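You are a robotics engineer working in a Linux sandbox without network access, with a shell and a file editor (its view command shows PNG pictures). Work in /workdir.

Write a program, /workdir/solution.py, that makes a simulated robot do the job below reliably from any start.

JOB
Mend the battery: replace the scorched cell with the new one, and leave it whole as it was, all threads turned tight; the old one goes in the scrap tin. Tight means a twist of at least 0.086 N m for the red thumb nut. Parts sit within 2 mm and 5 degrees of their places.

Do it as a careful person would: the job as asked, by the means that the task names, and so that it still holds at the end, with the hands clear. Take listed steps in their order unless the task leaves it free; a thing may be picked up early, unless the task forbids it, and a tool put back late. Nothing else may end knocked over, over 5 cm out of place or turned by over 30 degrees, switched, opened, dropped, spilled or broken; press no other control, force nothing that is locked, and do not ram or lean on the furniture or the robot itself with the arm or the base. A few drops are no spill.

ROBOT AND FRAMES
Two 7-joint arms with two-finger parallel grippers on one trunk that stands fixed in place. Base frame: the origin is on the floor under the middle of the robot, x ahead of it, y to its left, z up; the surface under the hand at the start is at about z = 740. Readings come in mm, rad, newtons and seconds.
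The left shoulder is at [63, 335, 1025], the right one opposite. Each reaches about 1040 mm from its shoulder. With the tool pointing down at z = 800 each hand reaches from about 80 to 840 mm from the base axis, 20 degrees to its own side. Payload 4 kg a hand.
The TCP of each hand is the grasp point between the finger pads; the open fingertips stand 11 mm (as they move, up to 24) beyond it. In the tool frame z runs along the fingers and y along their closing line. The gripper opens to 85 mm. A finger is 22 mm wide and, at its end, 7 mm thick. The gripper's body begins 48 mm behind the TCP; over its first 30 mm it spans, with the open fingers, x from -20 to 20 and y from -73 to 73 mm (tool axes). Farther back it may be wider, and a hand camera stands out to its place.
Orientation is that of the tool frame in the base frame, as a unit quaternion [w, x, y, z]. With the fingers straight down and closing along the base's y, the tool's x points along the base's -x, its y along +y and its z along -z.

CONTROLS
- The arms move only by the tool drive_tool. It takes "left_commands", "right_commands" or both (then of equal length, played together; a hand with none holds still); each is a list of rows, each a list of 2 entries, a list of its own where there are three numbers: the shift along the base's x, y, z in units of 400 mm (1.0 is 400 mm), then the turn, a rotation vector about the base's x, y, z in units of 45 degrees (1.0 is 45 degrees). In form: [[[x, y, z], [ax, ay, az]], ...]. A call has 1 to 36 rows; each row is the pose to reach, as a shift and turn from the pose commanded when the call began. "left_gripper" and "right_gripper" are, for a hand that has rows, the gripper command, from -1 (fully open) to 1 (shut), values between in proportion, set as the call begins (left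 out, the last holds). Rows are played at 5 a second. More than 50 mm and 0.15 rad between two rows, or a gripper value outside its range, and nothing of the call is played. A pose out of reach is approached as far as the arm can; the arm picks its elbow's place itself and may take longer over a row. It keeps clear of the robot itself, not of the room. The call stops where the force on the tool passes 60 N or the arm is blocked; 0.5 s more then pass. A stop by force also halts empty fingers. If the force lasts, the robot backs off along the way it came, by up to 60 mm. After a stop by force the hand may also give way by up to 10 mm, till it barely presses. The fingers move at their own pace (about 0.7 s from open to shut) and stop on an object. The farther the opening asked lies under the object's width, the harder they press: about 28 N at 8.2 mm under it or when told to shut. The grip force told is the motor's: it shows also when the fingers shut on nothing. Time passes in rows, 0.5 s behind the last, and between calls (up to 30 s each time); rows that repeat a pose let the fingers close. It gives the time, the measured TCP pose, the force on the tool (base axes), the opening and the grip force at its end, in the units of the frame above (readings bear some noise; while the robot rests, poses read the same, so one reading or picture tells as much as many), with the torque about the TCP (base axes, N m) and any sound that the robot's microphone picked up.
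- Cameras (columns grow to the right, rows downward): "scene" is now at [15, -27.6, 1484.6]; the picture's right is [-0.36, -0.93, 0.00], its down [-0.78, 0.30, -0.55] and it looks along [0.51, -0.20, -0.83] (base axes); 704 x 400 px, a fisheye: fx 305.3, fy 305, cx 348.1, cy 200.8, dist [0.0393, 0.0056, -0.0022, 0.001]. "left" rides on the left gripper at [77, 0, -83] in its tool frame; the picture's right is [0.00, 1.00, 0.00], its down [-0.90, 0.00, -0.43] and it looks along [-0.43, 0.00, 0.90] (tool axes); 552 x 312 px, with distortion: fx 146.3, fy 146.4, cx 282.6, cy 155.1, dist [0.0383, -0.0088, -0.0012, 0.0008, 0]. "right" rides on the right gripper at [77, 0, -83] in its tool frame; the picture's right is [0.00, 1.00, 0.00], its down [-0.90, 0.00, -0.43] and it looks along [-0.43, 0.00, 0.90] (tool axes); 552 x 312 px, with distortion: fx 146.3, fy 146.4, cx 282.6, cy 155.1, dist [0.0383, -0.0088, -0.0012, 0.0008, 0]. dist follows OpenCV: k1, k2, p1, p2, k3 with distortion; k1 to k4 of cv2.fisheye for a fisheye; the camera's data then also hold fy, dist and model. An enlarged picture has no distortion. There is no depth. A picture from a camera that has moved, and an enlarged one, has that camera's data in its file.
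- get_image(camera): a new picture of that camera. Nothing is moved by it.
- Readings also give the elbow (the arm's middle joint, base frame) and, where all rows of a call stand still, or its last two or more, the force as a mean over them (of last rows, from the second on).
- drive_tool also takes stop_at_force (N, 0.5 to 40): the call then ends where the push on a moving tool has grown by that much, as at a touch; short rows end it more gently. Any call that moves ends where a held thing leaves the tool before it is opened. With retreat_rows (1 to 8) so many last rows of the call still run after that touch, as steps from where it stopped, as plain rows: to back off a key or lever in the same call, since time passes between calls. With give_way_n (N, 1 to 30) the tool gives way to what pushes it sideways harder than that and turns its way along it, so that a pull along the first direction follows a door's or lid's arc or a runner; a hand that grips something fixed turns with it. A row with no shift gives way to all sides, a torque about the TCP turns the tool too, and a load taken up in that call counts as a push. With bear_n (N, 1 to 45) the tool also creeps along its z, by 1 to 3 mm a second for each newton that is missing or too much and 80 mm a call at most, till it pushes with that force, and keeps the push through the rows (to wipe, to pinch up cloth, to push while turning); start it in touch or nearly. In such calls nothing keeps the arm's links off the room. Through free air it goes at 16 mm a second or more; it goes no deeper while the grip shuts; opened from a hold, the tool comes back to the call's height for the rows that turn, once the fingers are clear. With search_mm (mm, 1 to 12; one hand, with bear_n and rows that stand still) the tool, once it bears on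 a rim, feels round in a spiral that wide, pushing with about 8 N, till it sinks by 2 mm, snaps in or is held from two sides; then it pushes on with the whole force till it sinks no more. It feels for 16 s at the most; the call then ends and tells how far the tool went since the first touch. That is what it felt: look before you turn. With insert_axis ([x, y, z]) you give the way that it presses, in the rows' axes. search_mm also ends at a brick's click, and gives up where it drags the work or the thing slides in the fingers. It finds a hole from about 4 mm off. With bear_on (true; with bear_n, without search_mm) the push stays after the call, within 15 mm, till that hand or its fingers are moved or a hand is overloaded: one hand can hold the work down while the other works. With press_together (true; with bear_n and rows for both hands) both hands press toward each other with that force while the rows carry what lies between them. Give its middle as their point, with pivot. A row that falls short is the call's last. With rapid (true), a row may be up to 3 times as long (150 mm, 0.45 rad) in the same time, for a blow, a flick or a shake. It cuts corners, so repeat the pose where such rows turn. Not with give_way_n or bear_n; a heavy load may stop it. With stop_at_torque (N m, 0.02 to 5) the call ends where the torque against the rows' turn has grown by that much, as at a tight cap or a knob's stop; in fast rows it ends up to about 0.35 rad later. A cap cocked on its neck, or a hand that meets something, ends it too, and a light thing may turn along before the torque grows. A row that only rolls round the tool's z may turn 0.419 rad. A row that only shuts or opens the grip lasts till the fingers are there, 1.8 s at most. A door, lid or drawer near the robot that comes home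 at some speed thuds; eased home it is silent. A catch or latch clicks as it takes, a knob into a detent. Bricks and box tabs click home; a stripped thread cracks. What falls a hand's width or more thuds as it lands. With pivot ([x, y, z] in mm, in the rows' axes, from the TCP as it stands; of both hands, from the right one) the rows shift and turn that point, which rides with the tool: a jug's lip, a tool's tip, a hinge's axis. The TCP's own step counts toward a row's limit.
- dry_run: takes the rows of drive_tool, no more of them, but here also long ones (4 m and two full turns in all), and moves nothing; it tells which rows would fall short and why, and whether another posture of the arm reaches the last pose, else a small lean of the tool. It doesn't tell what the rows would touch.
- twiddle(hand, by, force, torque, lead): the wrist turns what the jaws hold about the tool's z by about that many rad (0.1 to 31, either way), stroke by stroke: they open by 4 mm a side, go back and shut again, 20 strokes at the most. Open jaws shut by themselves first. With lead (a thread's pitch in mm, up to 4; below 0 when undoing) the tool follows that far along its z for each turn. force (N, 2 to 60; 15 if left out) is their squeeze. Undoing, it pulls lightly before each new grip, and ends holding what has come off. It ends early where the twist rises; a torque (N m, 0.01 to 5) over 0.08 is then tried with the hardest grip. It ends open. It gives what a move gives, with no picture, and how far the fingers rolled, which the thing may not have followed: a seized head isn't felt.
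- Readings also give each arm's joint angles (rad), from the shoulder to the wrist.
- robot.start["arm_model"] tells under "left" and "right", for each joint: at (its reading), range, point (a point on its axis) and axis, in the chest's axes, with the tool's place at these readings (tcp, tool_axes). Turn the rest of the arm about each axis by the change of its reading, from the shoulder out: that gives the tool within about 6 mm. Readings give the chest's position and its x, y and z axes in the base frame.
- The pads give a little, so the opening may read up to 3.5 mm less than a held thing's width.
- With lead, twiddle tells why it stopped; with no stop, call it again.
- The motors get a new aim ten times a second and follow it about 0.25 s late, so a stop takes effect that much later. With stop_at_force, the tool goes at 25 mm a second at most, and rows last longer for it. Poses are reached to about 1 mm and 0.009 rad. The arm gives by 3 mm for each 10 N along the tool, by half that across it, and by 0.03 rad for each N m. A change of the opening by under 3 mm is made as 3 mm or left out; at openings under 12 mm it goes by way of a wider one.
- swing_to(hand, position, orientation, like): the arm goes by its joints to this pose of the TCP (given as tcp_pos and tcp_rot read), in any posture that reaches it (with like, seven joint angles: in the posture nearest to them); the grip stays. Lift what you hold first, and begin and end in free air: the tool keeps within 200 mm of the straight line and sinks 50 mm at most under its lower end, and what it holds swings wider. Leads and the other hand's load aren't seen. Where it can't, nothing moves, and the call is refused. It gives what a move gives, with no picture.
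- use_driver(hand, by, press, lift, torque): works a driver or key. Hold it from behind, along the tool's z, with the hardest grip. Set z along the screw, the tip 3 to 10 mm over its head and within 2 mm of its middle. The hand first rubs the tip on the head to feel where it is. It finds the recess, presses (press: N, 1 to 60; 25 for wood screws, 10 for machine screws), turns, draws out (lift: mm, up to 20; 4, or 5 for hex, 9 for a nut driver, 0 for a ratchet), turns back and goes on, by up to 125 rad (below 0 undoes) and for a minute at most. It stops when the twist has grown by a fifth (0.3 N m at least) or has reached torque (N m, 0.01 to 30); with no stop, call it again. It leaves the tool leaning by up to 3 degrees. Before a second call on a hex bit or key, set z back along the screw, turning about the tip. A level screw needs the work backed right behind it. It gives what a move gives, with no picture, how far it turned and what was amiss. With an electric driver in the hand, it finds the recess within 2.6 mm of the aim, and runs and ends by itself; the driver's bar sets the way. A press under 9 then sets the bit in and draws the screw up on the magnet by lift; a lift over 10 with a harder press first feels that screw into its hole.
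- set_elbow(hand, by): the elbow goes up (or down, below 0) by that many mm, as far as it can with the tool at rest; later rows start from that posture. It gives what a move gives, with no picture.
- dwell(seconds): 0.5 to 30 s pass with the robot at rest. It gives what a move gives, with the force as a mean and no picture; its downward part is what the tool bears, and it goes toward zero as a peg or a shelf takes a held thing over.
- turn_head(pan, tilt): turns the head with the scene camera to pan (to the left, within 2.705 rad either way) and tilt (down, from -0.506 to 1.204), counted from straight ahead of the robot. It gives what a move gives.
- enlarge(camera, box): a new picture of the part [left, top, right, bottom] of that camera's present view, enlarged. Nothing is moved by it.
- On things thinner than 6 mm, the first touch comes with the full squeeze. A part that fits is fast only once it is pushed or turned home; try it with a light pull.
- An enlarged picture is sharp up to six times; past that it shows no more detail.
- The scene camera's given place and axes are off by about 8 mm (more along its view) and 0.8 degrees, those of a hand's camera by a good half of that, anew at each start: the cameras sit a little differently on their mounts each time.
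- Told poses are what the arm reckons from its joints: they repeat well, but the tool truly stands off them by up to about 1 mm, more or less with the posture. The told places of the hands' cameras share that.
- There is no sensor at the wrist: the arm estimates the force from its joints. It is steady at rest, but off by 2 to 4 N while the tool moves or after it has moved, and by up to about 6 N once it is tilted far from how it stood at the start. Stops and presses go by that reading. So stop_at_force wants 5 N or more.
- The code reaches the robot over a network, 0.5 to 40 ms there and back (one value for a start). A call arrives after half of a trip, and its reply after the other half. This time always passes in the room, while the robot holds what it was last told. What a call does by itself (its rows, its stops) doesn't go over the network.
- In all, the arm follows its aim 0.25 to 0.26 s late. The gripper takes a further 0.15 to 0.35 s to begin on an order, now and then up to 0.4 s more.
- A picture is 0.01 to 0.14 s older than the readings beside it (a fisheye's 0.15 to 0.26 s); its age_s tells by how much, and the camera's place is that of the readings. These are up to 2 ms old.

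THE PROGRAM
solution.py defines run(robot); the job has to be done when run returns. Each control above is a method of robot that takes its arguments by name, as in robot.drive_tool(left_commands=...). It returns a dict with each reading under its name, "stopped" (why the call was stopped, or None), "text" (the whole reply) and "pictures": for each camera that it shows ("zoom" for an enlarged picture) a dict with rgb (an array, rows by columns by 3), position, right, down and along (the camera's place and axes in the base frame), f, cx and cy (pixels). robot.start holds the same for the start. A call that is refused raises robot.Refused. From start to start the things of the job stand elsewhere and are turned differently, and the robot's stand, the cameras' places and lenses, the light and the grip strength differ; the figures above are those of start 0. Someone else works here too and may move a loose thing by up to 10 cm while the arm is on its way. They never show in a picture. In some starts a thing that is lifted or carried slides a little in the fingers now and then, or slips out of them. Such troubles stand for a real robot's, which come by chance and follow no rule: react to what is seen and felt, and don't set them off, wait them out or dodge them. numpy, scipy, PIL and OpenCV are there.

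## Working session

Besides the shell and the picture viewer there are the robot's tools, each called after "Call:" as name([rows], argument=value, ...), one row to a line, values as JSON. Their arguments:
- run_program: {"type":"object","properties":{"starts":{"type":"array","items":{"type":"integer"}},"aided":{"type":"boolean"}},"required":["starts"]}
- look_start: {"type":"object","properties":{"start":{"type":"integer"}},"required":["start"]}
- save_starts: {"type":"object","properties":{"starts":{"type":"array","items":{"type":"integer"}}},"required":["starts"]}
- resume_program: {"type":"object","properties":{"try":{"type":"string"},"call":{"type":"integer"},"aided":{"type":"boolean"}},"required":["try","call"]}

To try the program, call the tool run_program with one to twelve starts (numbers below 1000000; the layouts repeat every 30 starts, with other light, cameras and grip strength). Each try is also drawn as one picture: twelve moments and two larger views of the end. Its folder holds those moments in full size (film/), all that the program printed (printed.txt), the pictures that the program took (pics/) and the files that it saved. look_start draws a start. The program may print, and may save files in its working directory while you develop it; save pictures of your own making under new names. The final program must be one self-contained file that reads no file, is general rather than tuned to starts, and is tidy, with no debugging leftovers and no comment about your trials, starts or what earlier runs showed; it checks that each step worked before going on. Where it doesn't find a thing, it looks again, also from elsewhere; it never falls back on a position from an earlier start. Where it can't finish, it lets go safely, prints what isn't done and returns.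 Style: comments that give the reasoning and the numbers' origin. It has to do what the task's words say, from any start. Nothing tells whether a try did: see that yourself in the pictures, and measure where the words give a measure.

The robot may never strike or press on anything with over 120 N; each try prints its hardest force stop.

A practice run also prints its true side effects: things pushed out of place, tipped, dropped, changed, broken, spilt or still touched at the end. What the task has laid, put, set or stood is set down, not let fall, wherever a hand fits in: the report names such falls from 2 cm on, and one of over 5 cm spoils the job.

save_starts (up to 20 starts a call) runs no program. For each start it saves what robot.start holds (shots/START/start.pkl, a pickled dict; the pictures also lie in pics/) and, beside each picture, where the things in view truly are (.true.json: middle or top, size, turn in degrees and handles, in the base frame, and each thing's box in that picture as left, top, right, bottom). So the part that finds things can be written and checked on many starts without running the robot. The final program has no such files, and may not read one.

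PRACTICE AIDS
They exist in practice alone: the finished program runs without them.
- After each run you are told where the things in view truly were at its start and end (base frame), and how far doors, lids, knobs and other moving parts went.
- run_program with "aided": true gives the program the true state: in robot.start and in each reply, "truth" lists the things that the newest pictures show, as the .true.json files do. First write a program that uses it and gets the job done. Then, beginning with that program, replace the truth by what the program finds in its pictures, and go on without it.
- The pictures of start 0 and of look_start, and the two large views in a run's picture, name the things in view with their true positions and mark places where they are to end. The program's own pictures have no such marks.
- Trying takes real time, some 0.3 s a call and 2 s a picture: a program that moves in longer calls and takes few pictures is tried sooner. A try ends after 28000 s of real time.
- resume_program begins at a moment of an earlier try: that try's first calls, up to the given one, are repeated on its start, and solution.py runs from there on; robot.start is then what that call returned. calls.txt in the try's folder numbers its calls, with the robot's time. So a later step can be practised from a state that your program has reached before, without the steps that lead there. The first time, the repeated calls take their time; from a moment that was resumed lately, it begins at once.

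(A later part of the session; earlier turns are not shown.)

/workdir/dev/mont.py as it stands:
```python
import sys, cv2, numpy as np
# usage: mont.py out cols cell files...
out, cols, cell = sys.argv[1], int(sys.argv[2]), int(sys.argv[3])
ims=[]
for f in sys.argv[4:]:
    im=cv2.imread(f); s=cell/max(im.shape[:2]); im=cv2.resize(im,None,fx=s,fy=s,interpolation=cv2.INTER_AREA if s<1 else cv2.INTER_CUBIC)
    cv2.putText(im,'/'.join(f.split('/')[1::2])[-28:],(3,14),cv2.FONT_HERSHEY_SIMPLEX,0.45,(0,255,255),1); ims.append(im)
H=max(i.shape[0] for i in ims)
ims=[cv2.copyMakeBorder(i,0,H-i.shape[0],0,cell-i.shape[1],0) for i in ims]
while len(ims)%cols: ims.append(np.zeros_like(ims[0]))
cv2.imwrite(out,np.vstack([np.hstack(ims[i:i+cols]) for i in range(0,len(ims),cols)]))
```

View /workdir/start0/pics/000_scene.png

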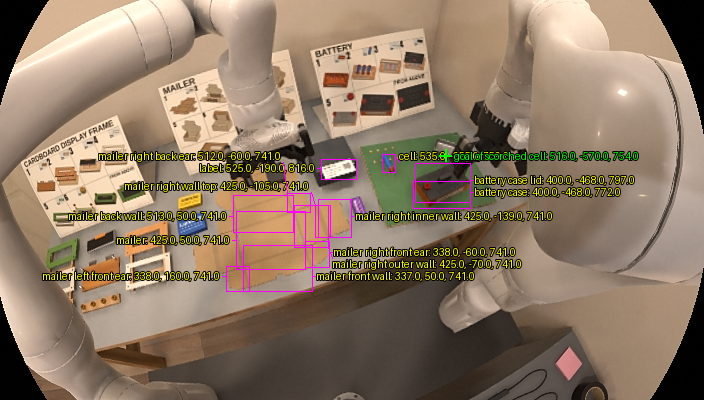

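View /workdir/v/a.png

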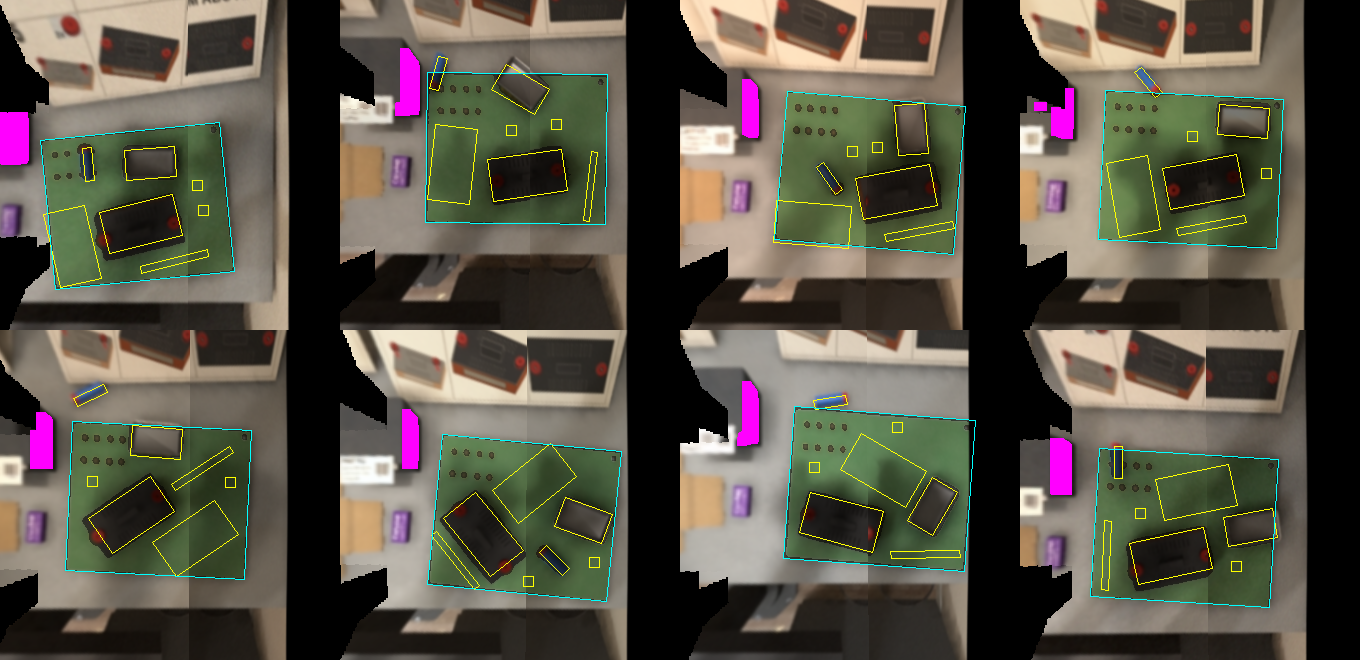

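```bash
cd /workdir; for d in runs/008_start2 runs/008_start26 runs/011_start2 runs/012_start2 runs/013_start2; do echo $d; ls $d $d/pics | tr '\n' ' '; echo; done; ls shots/2 shots/2/pics; python3 -c "
import json;d=json.load(open('shots/2/pics/000_right.true.json'));print(d if isinstance(d,dict) else [ {k:v for k,v in t.items()} for t in d])" | cut -c1-2500
```

```text
runs/008_start2
runs/008_start2: calls.txt film film.png log.pkl log.txt pics printed.txt solution.py  runs/008_start2/pics: 000_left.json 000_left.png 000_right.json 000_right.png 000_scene.json 000_scene.png 001_right.json 001_right.png 002_right.json 002_right.png 005_right.json 005_right.png 016_right.json 016_right.png 022_right.json 022_right.png 028_right.json 028_right.png 035_right.json 035_right.png 041_right.json 041_right.png 047_right.json 047_right.png 053_right.json 053_right.png 059_right.json 059_right.png 065_right.json 065_right.png 069_right.json 069_right.png 073_right.json 073_right.png 077_right.json 077_right.png 081_zoom.json 081_zoom.png 089_right.json 089_right.png 099_right.json 099_right.png 105_right.json 105_right.png 111_right.json 111_right.png 117_right.json 117_right.png 123_right.json 123_right.png 128_right.json 128_right.png 134_right.json 134_right.png 140_right.json 140_right.png 145_right.json 145_right.png 149_right.json 149_right.png 153_right.json 153_right.png 157_right.json 157_right.png 160_zoom.json 160_zoom.png 168_right.json 168_right.png 172_zoom.json 172_zoom.png 173_zoom.json 173_zoom.png 176_zoom.json 176_zoom.png 179_right.json 179_right.png 180_zoom.json 180_zoom.png 190_right.json 190_right.png 191_zoom.json 191_zoom.png 195_right.json 195_right.png 196_zoom.json 196_zoom.png 
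runs/008_start26
runs/008_start26: calls.txt film film.png log.pkl log.txt pics printed.txt solution.py  runs/008_start26/pics: 000_left.json 000_left.png 000_right.json 000_right.png 000_scene.json 000_scene.png 001_right.json 001_right.png 002_right.json 002_right.png 005_right.json 005_right.png 016_right.json 016_right.png 022_right.json 022_right.png 029_right.json 029_right.png 035_right.json 035_right.png 041_right.json 041_right.png 047_right.json 047_right.png 053_right.json 053_right.png 060_right.json 060_right.png 066_right.json 066_right.png 070_right.json 070_right.png 074_right.json 074_right.png 078_zoom.json 078_zoom.png 086_right.json 086_right.png 097_right.json 097_right.png 103_right.json 103_right.png 109_right.json 109_right.png 115_right.json 115_right.png 120_right.json 120_right.png 126_right.json 126_right.png 132_right.json 132_right.png 138_right.json 138_right.png 143_right.json 143_right.png 147_right.json 147_right.png 151_right.json 151_right.png 155_right.json 155_right.png 159_zoom.json 159_zoom.png 166_right.json 166_right.png 170_zoom.json 170_zoom.png 171_zoom.json 171_zoom.png 174_zoom.json 174_zoom.png 178_right.json 178_right.png 179_zoom.json 179_zoom.png 188_right.json 188_right.png 189_zoom.json 189_zoom.png 194_right.json 194_right.png 195_zoom.json 195_zoom.png 
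runs/011_start2
runs/011_start2: calls.txt film film.png log.pkl log.txt pics printed.txt solution.py  runs/011_start2/pics: 198_zoom.json 198_zoom.png 200_right.json 200_right.png 217_right.json 217_right.png 218_zoom.json 218_zoom.png 222_zoom.json 222_zoom.png 223_left.json 223_left.png 229_zoom.json 229_zoom.png 231_right.json 231_right.png 233_right.json 233_right.png 235_right.json 235_right.png 237_right.json 237_right.png 239_right.json 239_right.png 241_zoom.json 241_zoom.png 243_zoom.json 243_zoom.png 253_zoom.json 253_zoom.png 257_zoom.json 257_zoom.png 258_zoom.json 258_zoom.png 262_zoom.json 262_zoom.png 
runs/012_start2
runs/012_start2: calls.txt film film.png log.pkl log.txt pics printed.txt solution.py  runs/012_start2/pics: 267_right.json 267_right.png 272_zoom.json 272_zoom.png 274_zoom.json 274_zoom.png 277_zoom.json 277_zoom.png 282_zoom.json 282_zoom.png 284_zoom.json 284_zoom.png 298_zoom.json 298_zoom.png 301_zoom.json 301_zoom.png 306_zoom.json 306_zoom.png 308_right.json 308_right.png 310_zoom.json 310_zoom.png 315_zoom.json 315_zoom.png 317_right.json 317_right.png 319_zoom.json 319_zoom.png 320_zoom.json 320_zoom.png 321_zoom.json 321_zoom.png 323_zoom.json 323_zoom.png 
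runs/013_start2
runs/013_start2: calls.txt film film.png log.pkl log.txt pics printed.txt solution.py  runs/013_start2/pics: 268_right.json 268_right.png 270_zoom.json 270_zoom.png 274_zoom.json 274_zoom.png 276_zoom.json 276_zoom.png 278_zoom.json 278_zoom.png 280_zoom.json 280_zoom.png 283_zoom.json 283_zoom.png 285_right.json 285_right.png 288_zoom.json 288_zoom.png 292_zoom.json 292_zoom.png 296_zoom.json 296_zoom.png 298_zoom.json 298_zoom.png 300_zoom.json 300_zoom.png 307_zoom.json 307_zoom.png 314_zoom.json 314_zoom.png 321_zoom.json 321_zoom.png 329_zoom.json 329_zoom.png 336_zoom.json 336_zoom.png 344_zoom.json 344_zoom.png 351_zoom.json 351_zoom.png 358_zoom.json 358_zoom.png 366_zoom.json 366_zoom.png 373_zoom.json 373_zoom.png 381_zoom.json 381_zoom.png 388_zoom.json 388_zoom.png 395_zoom.json 395_zoom.png 403_zoom.json 403_zoom.png 410_zoom.json 410_zoom.png 
shots/2:
pics
start.pkl

shots/2/pics:
000_left.json
000_left.png
000_left.true.json
000_right.json
000_right.png
000_right.true.json
000_scene.json
000_scene.png
000_scene.true.json
{'time_s': 0.0, 'things': [{'name': 'battery case', 'centre': [418.0, -406.0, 772.0], 'size': [150.0, 84.0, 44.0], 'yaw': -102.0, 'tilt': 0, 'foot_top_z': [750.0, 794.0], 'box': [325, 62, 347, 110]}, {'name': 'battery case lid', 'centre': [418.0, -406.0, 797.0], 'size': [150.0, 84.0, 28.0], 'yaw': -102.0, 'tilt': 0, 'foot_top_z': [783.0, 811.0], 'box': [330, 61, 424, 126]}, {'name': 'cell', 'centre': [573.0, -406.0, 759.0], 'size': [18.0, 65.0, 18.0], 'yaw': -19.0, 'tilt': 0, 'foot_top_z': [750.0, 768.0], 'box': [338, 154, 364, 168]}, {'name': 'red thumb nut', 'centre': [431.0, -345.0, 793.0], 'size': [22.0, 22.0, 12.0], 'yaw': -102.0, 'tilt': 0, 'foot_top_z': [787.0, 799.0], 'box': [399, 98, 416, 110]}, {'name': 'red thumb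 nut', 'centre': [405.0, -466.0, 793.0], 'size': [22.0, 22.0, 12.0], 'yaw': -102.0, 'tilt': 0, 'foot_top_z': [787.0, 799.0], 'box': [339, 83, 353, 96]}, {'name': 'scrap tin', 'top': [411.0, -618.0, 754.0], 'size': [94.0, 54.0], 'yaw': -74.0}, {'name': 'scrap tin', 'centre': [411.0, -618.0, 761.0], 'size': [100.0, 60.0, 22.0], 'yaw': -74.0, 'tilt': 0, 'foot_top_z': [750.0, 772.0], 'box': [238, 69, 293, 113]}, {'name': 'green kit board', 'centre': [439.0, -479.0, 748.0], 'size': [360.0, 300.0, 16.0], 'yaw': -91.0, 'tilt': 0, 'foot_top_z': [740.0, 756.0], 'box': [242, 13, 446, 165]}, {'name': 'label', 'centre': [475.0, -190.0, 816.0], 'size': [88.0, 44.0, 0.0], 'yaw': -90.0, 'tilt': 0, 'foot_top_z': [815.0, 816.0], 'box': [461, 117, 522, 140]}, {'name': 'mailer right lid wing', 'centre': [550.0, -50.0, 741.0], 'handles': [[561.0, -73.0, 741.0]], 'moves': 'turns', 'axis': [-1.0, 0.0, 0.0], 'pivot': [548.0, -27.0, 741.0], 'now': 0.0, 'shut_open': [90.0, 0.0]}, {'name': 'label feeder', 'centre': [536.0, -190.0, 777.0], 'size': [120.0, 118.0, 75.0], 'yaw': -90.0, 'tilt': 0, 'foot_top_z': [740.0, 815.0], 'box': [407, 125, 517, 181]}, {'name': 'mailer right back ear', 'centre': [462.0, -60.0, 741.0], 'handles': [[458.0, -79.0, 741.0]], 'moves': 'turns', 'axis': [-1.0, 0.0, 0.0], 'pivot': [464.0, -35.0, 741.0], 'now': 0.0, 'shut_open': [90.0, 0.0], 'box': [498, 102, 531, 117]}, {'name': 'mailer lid', 'centre': [549.0, 50.0, 741.0], 'moves': 'turns', 'axis': [0.0, -1.0, 0.0], 'pivot': [494.0, 50.0, 741.0], 'now': -0.0, 'shut_open': [90.0, 0.0], 'box': [494, 129, 576, 170]}, {'name': 'mailer back wall', 'centre': [463.0, 50.0, 741.0], 'moves': 'turns', 'axis': [0.0, -1.0, 0.0], 'pivot': [431.0, 50.0, 741.0], 'now': -0.0, 'shut_open': [90.0, 0.0], 'b
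```

```bash
cd /workdir; python3 dev/mont.py v/a.png 4 380 runs/008_start2/pics/{172,176,180,191,196}_zoom.png runs/008_start26/pics/{179,189,195}_zoom.png runs/011_start2/pics/{218,222,241,253}_zoom.png runs/012_start2/pics/{272,284,301,319}_zoom.png
```

```text
(no output)
```

View /workdir/v/a.png

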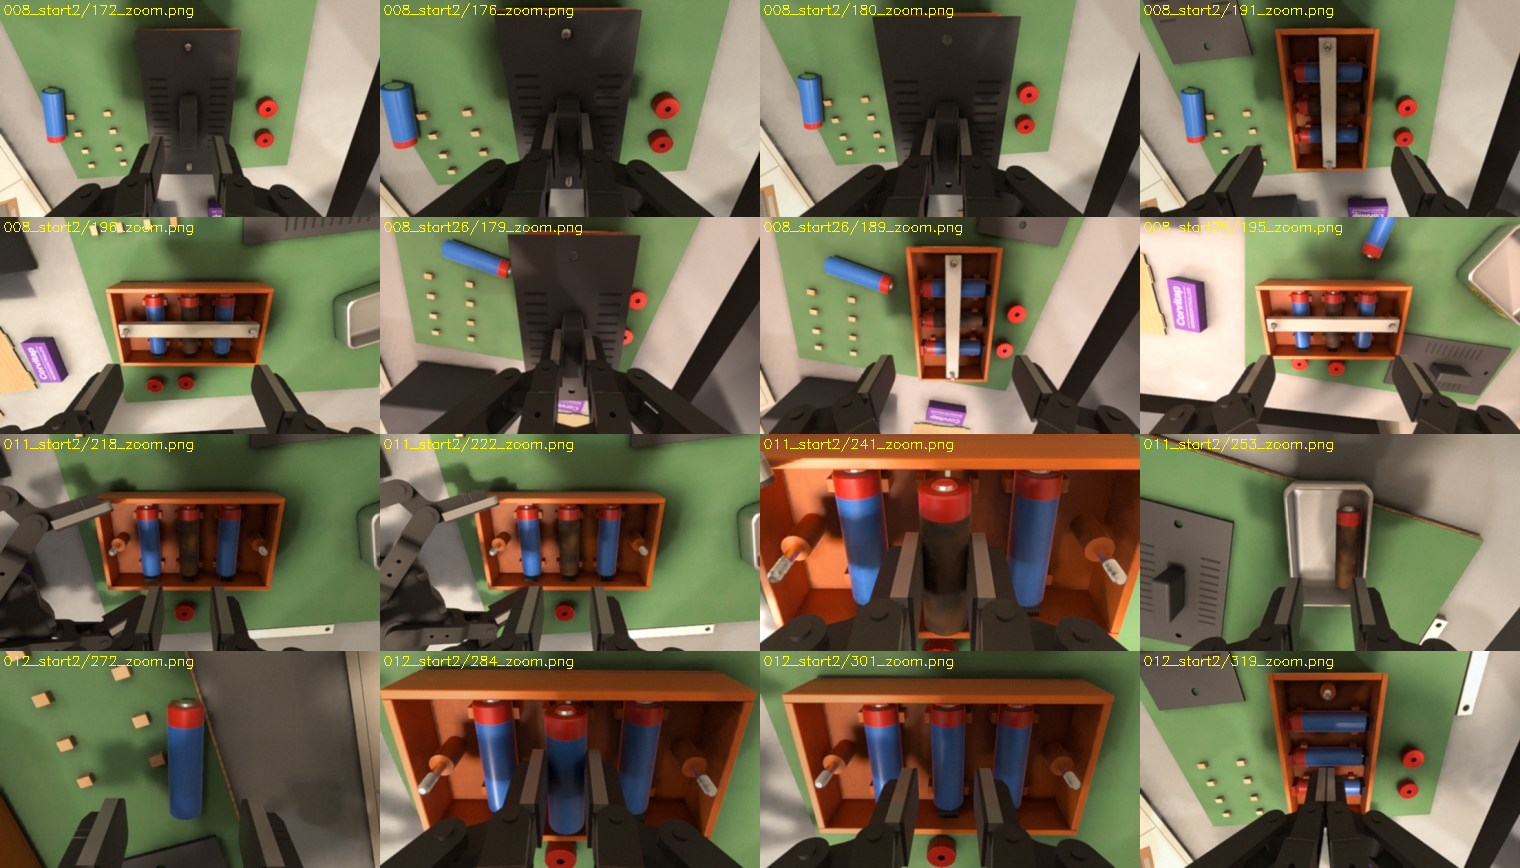

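```bash
cd /workdir; for r in 011 012 013; do echo "=== $r"; sed -n '/^def run/,$p' runs/${r}_start2/solution.py; done; cut -c1-220 runs/011_start2/log.txt | sed -n 1,200p | grep -v "^   " | tail -42
```

```text
=== 011
def run(robot):
    log('arm_model' in robot.start)
    x = X(robot); x.v=False
    c,yaw=bar_off(x); c[0]=415.7
    a=Rz(yaw)@[1,0,0]; b=Rz(yaw)@[0,1,0]
    at(x,[c[0],c[1],880],yaw+270)
    L=X(robot,'left'); L.last=x.last
    K=Kin(AM['left'],np.array([0,0,1024.7]))
    phi=yaw+180+15; R=tilted(phi,55); w=2*(40.5/np.cos(np.radians(15))-3.7)
    tip=c-50*a; tip[2]=783
    p=tip+R@[11,0,-reach(w)]
    back=-R[:,2]*60+[0,0,40]
    q=K.ik(p+back,R,[1,1,0,1.3,0,0,0],w5=0.6); log(q)
    L.swing(p+back,R,q)
    L.go(p+[0,0,12],R,grip=w)
    x.last=L.last; x.pic(); x.zoomat(c,70)
    L.by([0,0,-16],step=2,stop_at_force=8)
    L.by([0,0,-4]); L.take(robot.dwell(seconds=0.5),'dwell')
    x.last=L.last; x.zoomat(c,70); short(x,N); x.pic('left')
    robot.turn_head(pan=-0.75,tilt=0.85)
    at(x,[c[0],c[1],820],yaw+270,step=20,stop_at_force=10)
    at(x,[c[0],c[1],784],yaw+270,step=10,stop_at_force=10); x.grip(0,1)
    x.zoom([290,140,410,260],'scene')
    for i in range(10):
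        r=x.by([0,0,1.5]); log('   left',r['left_wrist_force'],r['left_tcp_pos']); x.pic(); short(x,N)
        cell=x.find('scorched cell')[0]; case=x.find('battery case')[0]
        if cell['centre'][2]-case['centre'][2]>-2: break
    x.by([0,0,10]); x.zoomat(c,50); short(x,N)
    x.by([0,0,40]); x.zoomat(c,50); short(x,N)
    L.last=x.last; L.by([0,0,20]); L.by(back); x.last=L.last
    tin=[t for t in x.find('scrap tin')][0]; tp=tin.get('top',tin.get('centre'))
    at(x,[tp[0],tp[1],830],yaw+270); turn_to(x,tin['yaw']+180); at(x,[tp[0],tp[1],792],tin['yaw']+180)
    x.by([0,0,-20], step=2, stop_at_force=6); x.grip(27,1); x.by([0,0,60]); x.zoomat(tp,70); short(x,N)
    at(x,[c[0],c[1],840],yawof(x)); turn_to(x,yaw+270); at(x,[c[0],c[1],820],yaw+270,grip=60); x.zoomat(c,60); x.zoomat(c+Rz(yaw)@[0,-33,-7],20)
    at(x,[c[0],c[1],840],yaw+270); turn_to(x,yaw+180); at(x,np.r_[(c-60*a)[:2],820],yaw+180); x.zoomat(c,40); x.by([0,0,30])
    x.dump()
=== 012
def run(robot):
    x = X(robot); x.v=False
    x.take(robot.set_elbow(hand='right',by=200),'elbow')
    at(x,[470,-406,930],90); x.pic()
    c=np.array(T(x,'battery case')[0]['centre'],float); yaw=T(x,'battery case')[0]['yaw']
    a=Rz(yaw)@[1,0,0]; b=Rz(yaw)@[0,1,0]
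    n=[t for t in T(x,'cell') if t['centre'][2]<762][0]; log(n)
    p=np.array(n['centre'],float); psi=n['yaw']+270
    at(x,[p[0],p[1],850],90); turn_to(x,psi); at(x,[p[0],p[1],830],psi,grip=45); x.zoomat(p,50)
    x.v=True
    at(x,[p[0],p[1],778],psi,step=15,stop_at_force=10); x.zoomat(p,50); x.grip(0,1); x.by([0,0,15]); x.zoomat(x.p-[0,0,19],50); x.by([0,0,40])
    x.v=False
    at(x,[c[0],c[1],833],psi); turn_to(x,yaw+270); at(x,[c[0],c[1],815],yaw+270); x.zoomat(c,70); short(x,('cell','battery case'))
    at(x,[c[0],c[1],800],yaw+270,step=5); x.zoomat(c,60)
    for i in range(12):
        r=x.by([0,0,-2]); 
        if r['right_wrist_force'][2]>22: break
    x.zoomat(c,60); short(x,('cell','battery case'))
    x.grip(27,1); x.by([0,0,40]); x.zoomat(c,60); short(x,('cell','battery case'))
    x.grip(0,1); at(x,[c[0],c[1],803],yaw+270,step=10); x.by([0,0,-16],step=2,stop_at_force=20); x.by([0,0,30]); x.zoomat(c,60); short(x,('cell','battery case'))
    # bar
    at(x,[300,-480,850],90); x.pic(); bar=T(x,'white clamp bar')[0]; p=np.array(bar['centre'],float); psi=bar['yaw']+180
    at(x,[p[0],p[1],800],psi,grip=30); x.zoomat(p,80); at(x,[p[0],p[1],p[2]+22],psi,step=10); x.grip(0,1); x.by([0,0,70]); x.zoomat(x.p-[0,0,22],90)
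    at(x,[c[0],c[1],840],yaw+180); x.pic(); c=np.array(T(x,'battery case')[0]['centre'],float); yaw=T(x,'battery case')[0]['yaw']
    at(x,[c[0],c[1],824],yaw+180,step=5); x.zoomat(c,100); short(x,('white clamp bar','battery case'))
    x.zoomat(c+a*62+[0,0,22],20);x.zoomat(c-a*62+[0,0,22],20)
    x.by([0,0,-26],step=2,stop_at_force=8); x.zoomat(c,100); short(x,('white clamp bar','battery case'))
    x.dump()
=== 013
def run(robot):
    x = X(robot); x.v=False
    x.take(robot.set_elbow(hand='right',by=200),'elbow')
    at(x,[470,-466,930],90); x.pic()
    c=np.array([415.8,-405.7,772]); yaw=-96
    a=Rz(yaw)@[1,0,0]; b=Rz(yaw)@[0,1,0]
    p=np.array(T(x,'battery case lid')[0]['centre'],float); psi=90
    at(x,[p[0],p[1],830],psi,grip=30); x.zoomat(p,110); at(x,[p[0],p[1],782],psi,step=10); x.grip(0,1); x.by([0,0,70]); x.zoomat(x.p-[0,0,28],130)
    at(x,[c[0],c[1],850],yaw+180); x.zoomat(c,130); at(x,[c[0],c[1],832],yaw+180,step=5);  x.zoomat(c,130);short(x,('battery case lid','battery case'))
    x.by([0,0,-22],step=2,stop_at_force=8); x.zoomat(c,130); short(x,('battery case lid','battery case'))
    x.grip(30,1); x.by([0,0,30]); x.zoomat(c,130); short(x,('battery case lid','battery case'))
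    p=np.array([330,-351.]); at(x,[p[0],p[1],845],90); x.pic(); 
    at(x,[p[0],p[1],800],90,grip=36); x.zoomat(np.r_[p,756],40); at(x,[p[0],p[1],776],90,step=8); x.grip(0,1); x.by([0,0,65]); x.zoomat(x.p-[0,0,19],30); short(x)
    s=c-62*a
    at(x,[s[0],s[1],841],90); turn_to(x,174); at(x,[s[0],s[1],841],174); x.zoomat(np.r_[s[:2],800],40); at(x,[s[0],s[1],825],174,step=5); x.zoomat(np.r_[s[:2],800],40); short(x)
    x.by([0,0,-12],step=1,stop_at_force=8); x.zoomat(np.r_[s[:2],800],40); short(x)
    x.take(robot.dwell(seconds=0.5),'dwell')
    for i in range(16):
        roll(x,-180,dz=-0.4,stop_at_torque=0.3); x.take(robot.dwell(seconds=0.5),'dwell')
        x.grip(30,1); roll(x,180); x.zoomat(np.r_[s[:2],800],40); short(x)
        c2=T(x,'red thumb nut'); n=min(c2,key=lambda t:np.linalg.norm(np.array(t['centre'][:2])-x.p[:2]))['centre']
        if n[2]<=793: break
        x.go([n[0],n[1],n[2]+19.8],down(174)); x.grip(12,1)
    x.dump()
[grip] t=317.9 p=[416.2, -407.1, 801.1] yaw=83.8 z=[0.01 0.16] F=[1.0, -0.2, 0.8] T=[-0.11, 0.03, 0.02] w=14.0 gf=28.1 j7=-0.267  
[by] t=319.6 p=[416.2, -406.5, 835.7] yaw=83.8 z=[0.01 0.16] F=[0.9, -1.9, -0.6] T=[0.11, 0.12, 0.09] w=14.0 gf=28.1 j7=-0.321  
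[go] t=321.3 p=[279.7, -499.8, 834.8] yaw=89.8 z=[-0.24 -0.24] F=[0.1, 0.8, 0.1] T=[-0.27, 0.05, 0.02] w=14.0 gf=27.8 j7=0.33  
[go] t=322.4 p=[279.5, -500.3, 774.5] yaw=89.8 z=[ 0.08 -0.08] F=[1.2, -0.6, 0.3] T=[0.11, 0.2, 0.06] w=14.0 gf=27.7 j7=0.511  
[by] t=323.4 p=[279.8, -500.3, 774.2] yaw=89.8 z=[-0.   -0.16] F=[1.4, 1.3, 1.9] T=[-0.17, 0.16, -0.02] w=14.0 gf=27.5 j7=0.51 stopped in row 3 (right hand): the force on the tool changed by as much as was asked; the  
[grip] t=324.7 p=[279.9, -500.3, 774.2] yaw=89.8 z=[-0.   -0.16] F=[1.3, 1.0, 2.6] T=[-0.17, 0.07, -0.04] w=26.0 gf=0.0 j7=0.51  
[by] t=325.8 p=[280.3, -499.9, 844.1] yaw=89.8 z=[ 0.08 -0.08] F=[-0.9, -0.9, -0.8] T=[-0.09, -0.1, 0.12] w=26.0 gf=0.1 j7=0.307  
[roll] t=327.4 p=[280.0, -499.9, 844.0] yaw=174.4 z=[-0.34  0.13] F=[-0.8, 0.4, 2.3] T=[0.04, 0.02, 0.02] w=26.0 gf=0.0 j7=0.888  
[go] t=329.1 p=[416.7, -405.8, 830.0] yaw=174.0 z=[ 0.11 -0.12] F=[0.3, -0.1, 0.0] T=[-0.12, 0.07, 0.1] w=26.0 gf=0.1 j7=0.461  
-----
[go] t=330.2 p=[415.1, -406.3, 880.2] yaw=174.0 z=[ 0.23 -0.01] F=[0.8, 1.6, 0.0] T=[-0.13, 0.22, 0.08] w=26.0 gf=0.0 j7=0.396  
[ 0.81  0.84 -0.11  1.69  1.02 -0.44 -0.58]
[swing] t=339.9 p=[412.2, -302.1, 874.4] yaw=99.0 z=[  7.37 -46.29] F=[-3.0, -0.8, 0.2] T=[0.01, -0.14, 0.25] w=85.2 gf=0.0 q=[0.775, 0.843, -0.171, 1.686, 0.995, -0.408, -0.529] el=[287.8, 113.8, 1305.0]  
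[go] t=341.0 p=[419.9, -351.1, 812.6] yaw=98.9 z=[  7.34 -46.31] F=[-1.3, 0.2, -0.8] T=[-0.3, -0.04, 0.09] w=76.4 gf=0.1 q=[0.855, 1.019, -0.126, 1.515, 0.932, -0.414, -0.499] el=[299.2, 62.9, 1246.0]  ["left joints allo
[by] t=343.4 p=[420.4, -351.6, 800.9] yaw=99.0 z=[  7.43 -46.47] F=[-2.2, 2.0, 4.2] T=[-0.19, -0.04, 0.07] w=76.8 gf=1.0 q=[0.866, 1.044, -0.11, 1.511, 0.899, -0.44, -0.469] el=[300.0, 56.9, 1237.0]  ["left joints allow 
[by] t=344.3 p=[420.7, -352.1, 800.8] yaw=98.9 z=[  7.4  -46.58] F=[-2.8, 4.9, 8.1] T=[-0.36, 0.03, 0.08] w=77.2 gf=2.9 q=[0.864, 1.045, -0.108, 1.511, 0.895, -0.445, -0.466] el=[299.9, 56.9, 1236.1]  ["left joints allow
[dwell] t=345.3 p=[420.7, -352.1, 800.8] yaw=98.9 z=[  7.4  -46.58] F=[-2.9, 4.8, 8.1] T=[-0.35, 0.04, 0.07] w=77.2 gf=3.2 q=[0.864, 1.045, -0.108, 1.511, 0.895, -0.445, -0.466] el=[299.9, 56.9, 1236.1]  
[go] t=349.7 p=[416.0, -406.3, 820.4] yaw=174.0 z=[ 0.11 -0.01] F=[1.8, -1.3, 0.8] T=[0.3, 0.35, 0.01] w=26.0 gf=0.0 j7=0.49  
[go] t=351.9 p=[415.6, -405.6, 783.7] yaw=174.0 z=[ 0.11 -0.01] F=[1.0, -0.5, 1.8] T=[-0.19, 0.19, 0.08] w=26.0 gf=0.1 j7=0.545  
[grip] t=353.0 p=[415.6, -406.3, 784.2] yaw=173.9 z=[-0.34  0.13] F=[-1.1, -2.4, 0.4] T=[-0.05, -0.15, 0.0] w=18.4 gf=28.2 j7=0.545  
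[by] t=353.9 p=[415.5, -406.4, 784.2] yaw=173.9 z=[-0.33  0.25] F=[0.1, -1.2, -3.8] T=[-0.04, -0.19, 0.01] w=18.4 gf=27.1 j7=0.546  
[by] t=354.8 p=[415.5, -406.4, 784.2] yaw=174.0 z=[-0.33  0.25] F=[0.5, -0.9, -7.1] T=[-0.02, -0.19, 0.01] w=18.4 gf=28.1 j7=0.546  
[by] t=355.8 p=[415.4, -406.2, 786.2] yaw=174.0 z=[-0.33  0.25] F=[0.7, -1.9, -6.3] T=[0.06, -0.03, 0.06] w=18.4 gf=28.2 j7=0.545  
[by] t=356.7 p=[415.4, -406.3, 787.1] yaw=174.0 z=[-0.33  0.25] F=[0.1, -1.8, -6.4] T=[0.14, -0.11, 0.05] w=18.4 gf=28.3 j7=0.543  
[by] t=357.8 p=[415.7, -406.1, 791.4] yaw=174.0 z=[-0.33  0.25] F=[0.3, -1.1, 2.6] T=[0.1, 0.2, -0.14] w=18.4 gf=27.9 j7=0.534  ['heard: pop']
[by] t=358.7 p=[415.3, -406.0, 800.6] yaw=174.0 z=[-0.21  0.36] F=[-0.9, -1.0, 0.3] T=[0.09, -0.18, -0.03] w=18.4 gf=27.9 j7=0.518  
[by] t=359.6 p=[415.3, -406.3, 841.7] yaw=174.0 z=[-0.21  0.36] F=[1.2, -1.8, 0.5] T=[0.16, 0.11, -0.01] w=18.4 gf=27.8 j7=0.469  
[by] t=360.5 p=[420.9, -350.9, 812.4] yaw=99.1 z=[  7.49 -46.25] F=[-1.1, -1.1, -1.8] T=[-0.25, -0.04, 0.11] w=76.4 gf=0.0 q=[0.85, 1.021, -0.134, 1.515, 0.927, -0.41, -0.49] el=[299.9, 64.1, 1245.1]  ["left joints allow
[by] t=361.8 p=[412.4, -302.7, 887.3] yaw=99.0 z=[  7.38 -46.33] F=[-2.2, -0.8, -0.9] T=[-0.11, -0.15, 0.12] w=76.4 gf=0.0 q=[0.763, 0.822, -0.194, 1.679, 1.038, -0.38, -0.572] el=[286.0, 122.0, 1312.0]  ["left joints al
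[go] t=363.9 p=[411.2, -619.5, 829.5] yaw=174.0 z=[ 0.11 -0.01] F=[-0.4, -0.1, 2.1] T=[0.0, -0.21, 0.22] w=18.4 gf=27.8 j7=0.929  
[roll] t=365.2 p=[411.7, -618.7, 830.1] yaw=105.8 z=[-0.21 -0.27] F=[-0.6, -0.3, 0.9] T=[-0.09, -0.07, 0.06] w=18.4 gf=28.3 j7=0.278  
[go] t=366.1 p=[410.7, -618.9, 791.5] yaw=105.8 z=[0.32 0.04] F=[0.0, -2.2, 0.7] T=[0.23, 0.03, 0.2] w=18.4 gf=28.3 j7=0.332  
[by] t=368.1 p=[411.2, -619.3, 782.5] yaw=105.8 z=[0.32 0.04] F=[0.3, -0.6, 1.8] T=[0.13, 0.27, 0.02] w=18.4 gf=27.9 j7=0.346 stopped in row 7 (right hand): the force on the tool changed by as much as was asked; the  
[grip] t=369.2 p=[411.2, -619.2, 782.4] yaw=105.8 z=[0.16 0.02] F=[0.7, -0.3, 0.9] T=[0.09, 0.24, 0.01] w=26.8 gf=0.0 j7=0.346  
[by] t=370.3 p=[410.6, -619.1, 842.4] yaw=105.8 z=[0.32 0.04] F=[0.8, -0.3, 0.7] T=[-0.01, -0.02, -0.01] w=26.8 gf=0.1 j7=0.278  
[go] t=372.2 p=[415.7, -405.8, 839.5] yaw=105.8 z=[-0.23 -0.11] F=[-0.3, -0.2, 2.1] T=[0.13, -0.11, 0.04] w=26.8 gf=0.1 j7=-0.031  
[roll] t=373.5 p=[416.1, -405.5, 840.4] yaw=174.4 z=[-0.12 -0.11] F=[0.2, -0.5, 1.6] T=[0.05, -0.09, 0.06] w=26.8 gf=0.1 j7=0.553  
[go] t=374.9 p=[415.1, -406.5, 820.0] yaw=173.7 z=[-0.12 -0.11] F=[-1.0, -0.7, 2.5] T=[-0.1, -0.21, 0.01] w=60.0 gf=0.0 j7=0.59  
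[go] t=375.9 p=[415.9, -406.0, 839.5] yaw=173.8 z=[-0.01 -0.11] F=[0.4, -0.3, 0.5] T=[-0.17, -0.01, -0.11] w=60.0 gf=0.1 j7=0.546  
[roll] t=377.6 p=[415.9, -405.7, 839.4] yaw=83.8 z=[ 0.06 -0.41] F=[-2.7, 0.6, 2.4] T=[-0.27, -0.48, -0.08] w=60.0 gf=0.2 j7=-0.476  
[go] t=378.7 p=[421.6, -346.1, 820.0] yaw=84.4 z=[-0.08  0.08] F=[-1.2, 0.0, -0.2] T=[0.03, -0.19, 0.08] w=60.0 gf=0.0 j7=-0.574  
[by] t=379.6 p=[422.2, -346.7, 850.0] yaw=84.4 z=[0.01 0.16] F=[0.0, -0.7, 0.4] T=[0.0, -0.04, -0.08] w=60.0 gf=0.0 j7=-0.635  
```

```bash
cd /workdir; cat > dev/lay.py <<'E'
import json,glob,numpy as np
for s in range(30):
    T={}
    for f in glob.glob(f'shots/{s}/pics/*.true.json'):
        for t in json.load(open(f))['things']:
            if 'centre' in t: T[t['name']]=t
    b=T['green kit board']; a=np.radians(b['yaw']+90); R=np.array([[np.cos(a),-np.sin(a)],[np.sin(a),np.cos(a)]])
    L=lambda n:'%5.0f %5.0f %4.0f'%(*((np.array(T[n]['centre'][:2])-b['centre'][:2])@R),T[n]['yaw']) if n in T else ' '*16
    print('%2d'%s,'board %4.0f %4.0f %4.0f'%(*b['centre'][:2],b['yaw']),'case',L('battery case'),'tin',L('scrap tin'),'cell',L('cell'),T.get('cell',{}).get('centre',[0,0,0])[2],'feed',L('label feeder'))
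print(sorted(T))
E
python3 dev/lay.py
```

```text
Traceback (most recent call last):
  File "/workdir/dev/lay.py", line 7, in <module>
    b=T['green kit board']; a=np.radians(b['yaw']+90); R=np.array([[np.cos(a),-np.sin(a)],[np.sin(a),np.cos(a)]])
      ~^^^^^^^^^^^^^^^^^^^
KeyError: 'green kit board'
```

```bash
cd /workdir; sed -i "s/    b=T\['green kit board'\]/    if 'green kit board' not in T: print(s, 'no board', [(n,T[n]['centre'],T[n]['yaw']) for n in ('battery case','scrap tin','cell') if n in T]); continue\n    b=T['green kit board']/" dev/lay.py; python3 dev/lay.py | cut -c1-200
```

```text
0 no board [('battery case', [400.0, -468.0, 772.0], -85.0), ('cell', [535.0, -355.0, 759.0], 88.0)]
 1 board  424 -421 -102 case   -36    72  -77 tin    -8  -132  -42 cell   111    60 -144 759.0 feed    51   298  -90
 2 board  439 -479  -91 case   -22    73 -102 tin   -26  -139  -74 cell   133    75  -19 759.0 feed    92   291  -90
 3 board  522 -506  -92 case   -60    -6  -86 tin    64   -93  115 cell    -0   148 -127 759.0 feed                 
 4 board  438 -475  -92 case   -32   -83  -94 tin                  cell   -37    51 -161 759.0 feed                 
 5 board  423 -471  -94 case   -57    23  -78 tin    11  -137  -83 cell   123   141  -88 759.0 feed                 
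6 no board [('battery case', [472.0, -565.0, 772.0], -82.0), ('cell', [518.0, -413.0, 759.0], -176.0)]
 7 board  406 -416  -84 case   -37    -3  -76 tin    83   -34  -90 cell    95    90  -84 759.0 feed                 
 8 board  521 -494  -91 case   -52   -23  -81 tin   121    -7 -128 cell   146   160   74 759.0 feed                 
 9 board  474 -474  -91 case   -44    12  -96 tin   115   -48 -140 cell    25  -142  179 759.0 feed   107   286  -90
10 board  498 -467  -92 case   -58   -32  -66 tin                  cell    36   139   67 759.0 feed                 
11 board  472 -519  -95 case   -32   -58  -79 tin    96   -76 -174 cell   -17    79  126 759.0 feed                 
12 board  470 -532  -80 case   -36   -15 -105 tin     2   137  -76 cell   134    71   -3 759.0 feed                 
13 board  443 -437  -89 case   -49   -37  -53 tin   106     5   37 cell    40   116 -162 759.0 feed    98   295  -90
14 no board [('battery case', [443.0, -512.0, 772.0], -72.0), ('cell', [488.0, -325.0, 759.0], 8.0)]
15 no board [('battery case', [383.0, -532.0, 772.0], -80.0), ('cell', [514.0, -366.0, 759.0], 148.0)]
16 board  399 -512  -85 case   -36   -39  -81 tin   102   -99  -85 cell   133    47  164 759.0 feed                 
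17 board  549 -499  -89 case   -55   -47  -81 tin   -65   136   32 cell    50   -41    2 759.0 feed                 
18 board  479 -482  -93 case   -24   -27  -79 tin                  cell   170    94  141 754.0 feed    92   297  -90
19 board  449 -493  -81 case   -63   -13  -63 tin   133   -43 -117 cell    38   -73 -177 759.0 feed   183   278  -90
20 board  471 -451  -91 case   -41    43  -95 tin                  cell   -19  -151   34 759.0 feed                 
21 board  462 -467  -97 case   -23   -70  -82 tin   131     2 -147 cell   -51    60   72 759.0 feed    89   290  -90
22 board  477 -458  -93 case   -30    54  -56 tin   117    11  -95 cell   208   153   27 749.0 feed    95   273  -90
23 board  442 -509  -96 case   -40    77 -141 tin     9  -117 -111 cell   -76   -64  -43 759.0 feed                 
24 board  461 -469  -81 case   -23    61  -65 tin    17   -94  152 cell   129    11  163 759.0 feed                 
25 no board [('battery case', [400.0, -446.0, 772.0], -64.0), ('scrap tin', [527.0, -503.0, 761.0], -89.0), ('cell', [567.0, -313.0, 759.0], 6.0)]
26 board  432 -410  -93 case   -39    77  -86 tin    38  -102 -115 cell    61    49   79 759.0 feed    90   275  -90
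27 board  498 -537  -94 case   -68    69 -105 tin   -27  -108  151 cell   173   106 -172 749.0 feed                 
28 no board [('battery case', [425.0, -537.0, 772.0], -98.0), ('cell', [376.0, -397.0, 759.0], -51.0)]
29 board  431 -479  -85 case   -23   -51  -78 tin   101   -45  175 cell   135    85  176 759.0 feed   130   279  -90
['battery case', 'battery case lid', 'battery leaflet', 'cell', 'green kit board', 'label', 'label feeder', 'mailer back wall', 'mailer lid', 'mailer right back ear', 'mailer right lid wing', 'mailer 
```

```bash
cd /workdir; ls runs/011_start2/film; python3 dev/mont.py v/a.png 2 700 runs/011_start2/pics/229_zoom.png runs/011_start2/pics/223_left.png $(ls runs/011_start2/film/* | sed -n '6p;8p')
```

```text
00_311s.png
01_311s.png
02_329s.png
03_329s.png
04_329s.png
05_347s.png
06_347s.png
07_365s.png
08_365s.png
09_365s.png
10_380s.png
11_380s.png
```

View /workdir/v/a.png

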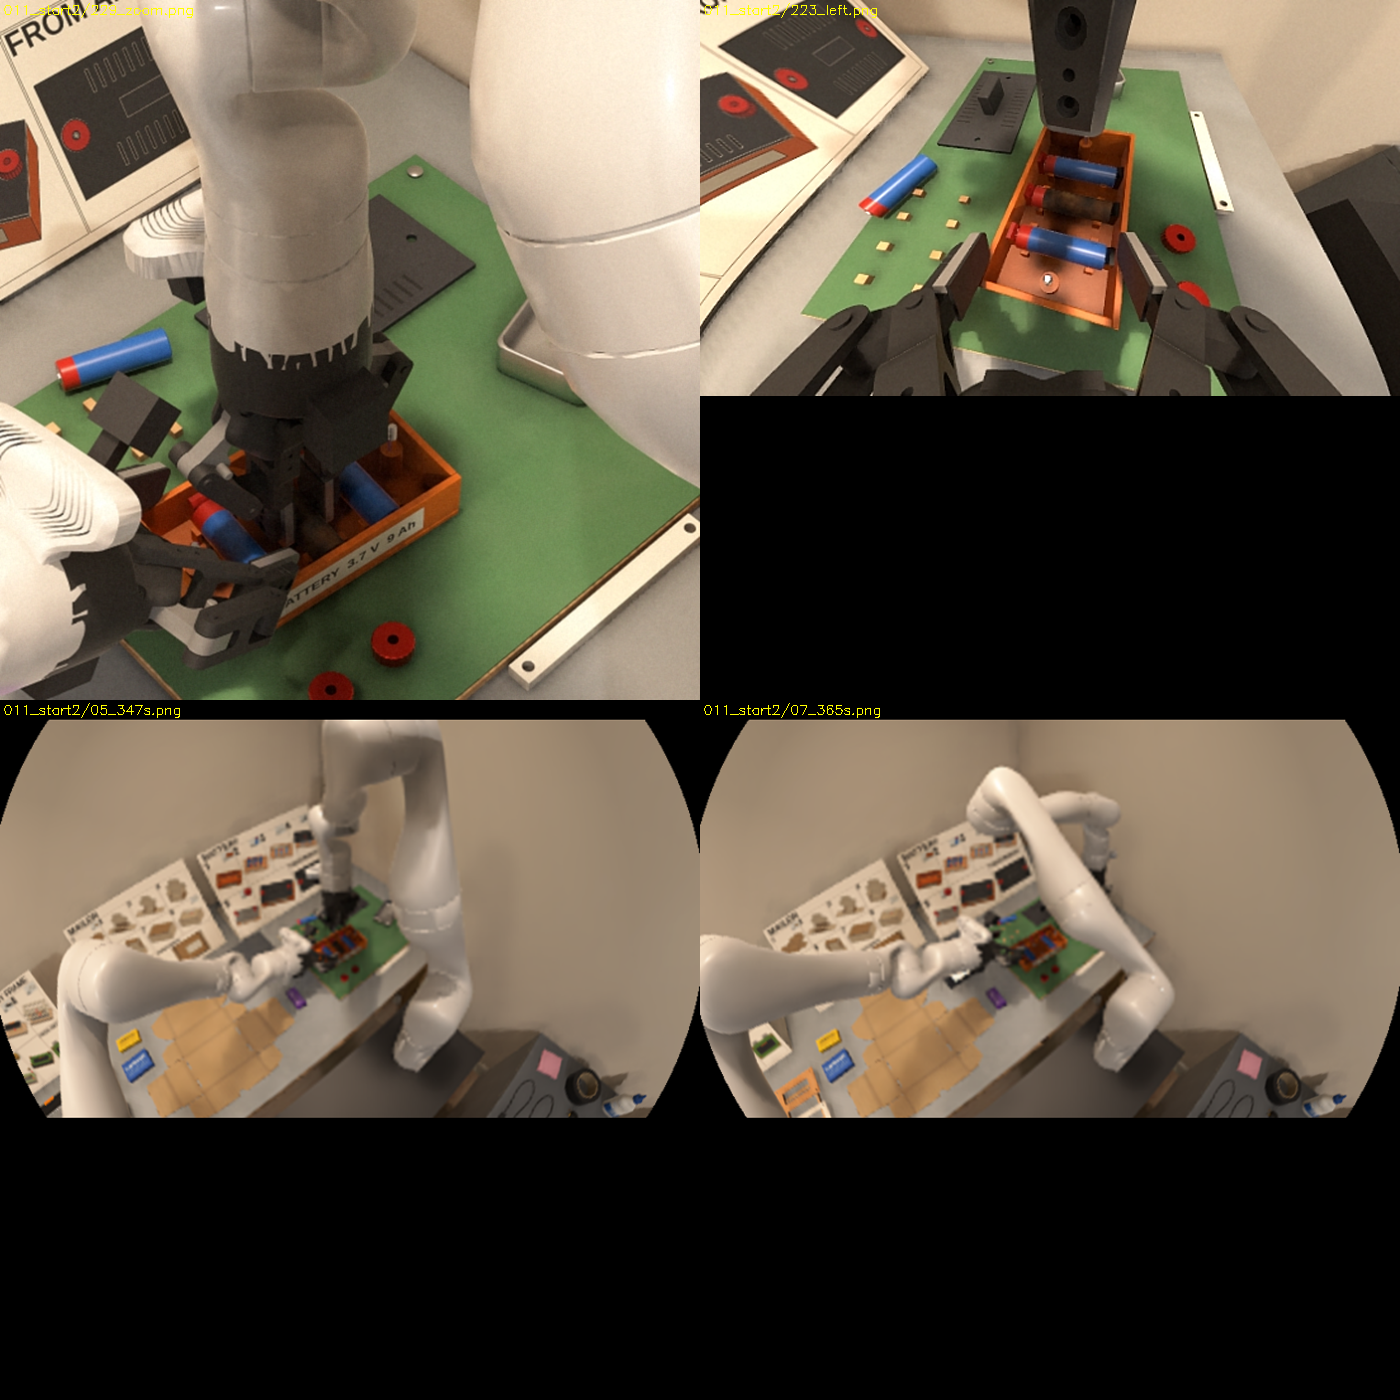

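```bash
cd /workdir; python3 dev/mont.py v/a.png 4 380 runs/013_start2/pics/{274,276,278,283,288,292,296,298,300,307,314,351}_zoom.png
```

```text
(no output)
```

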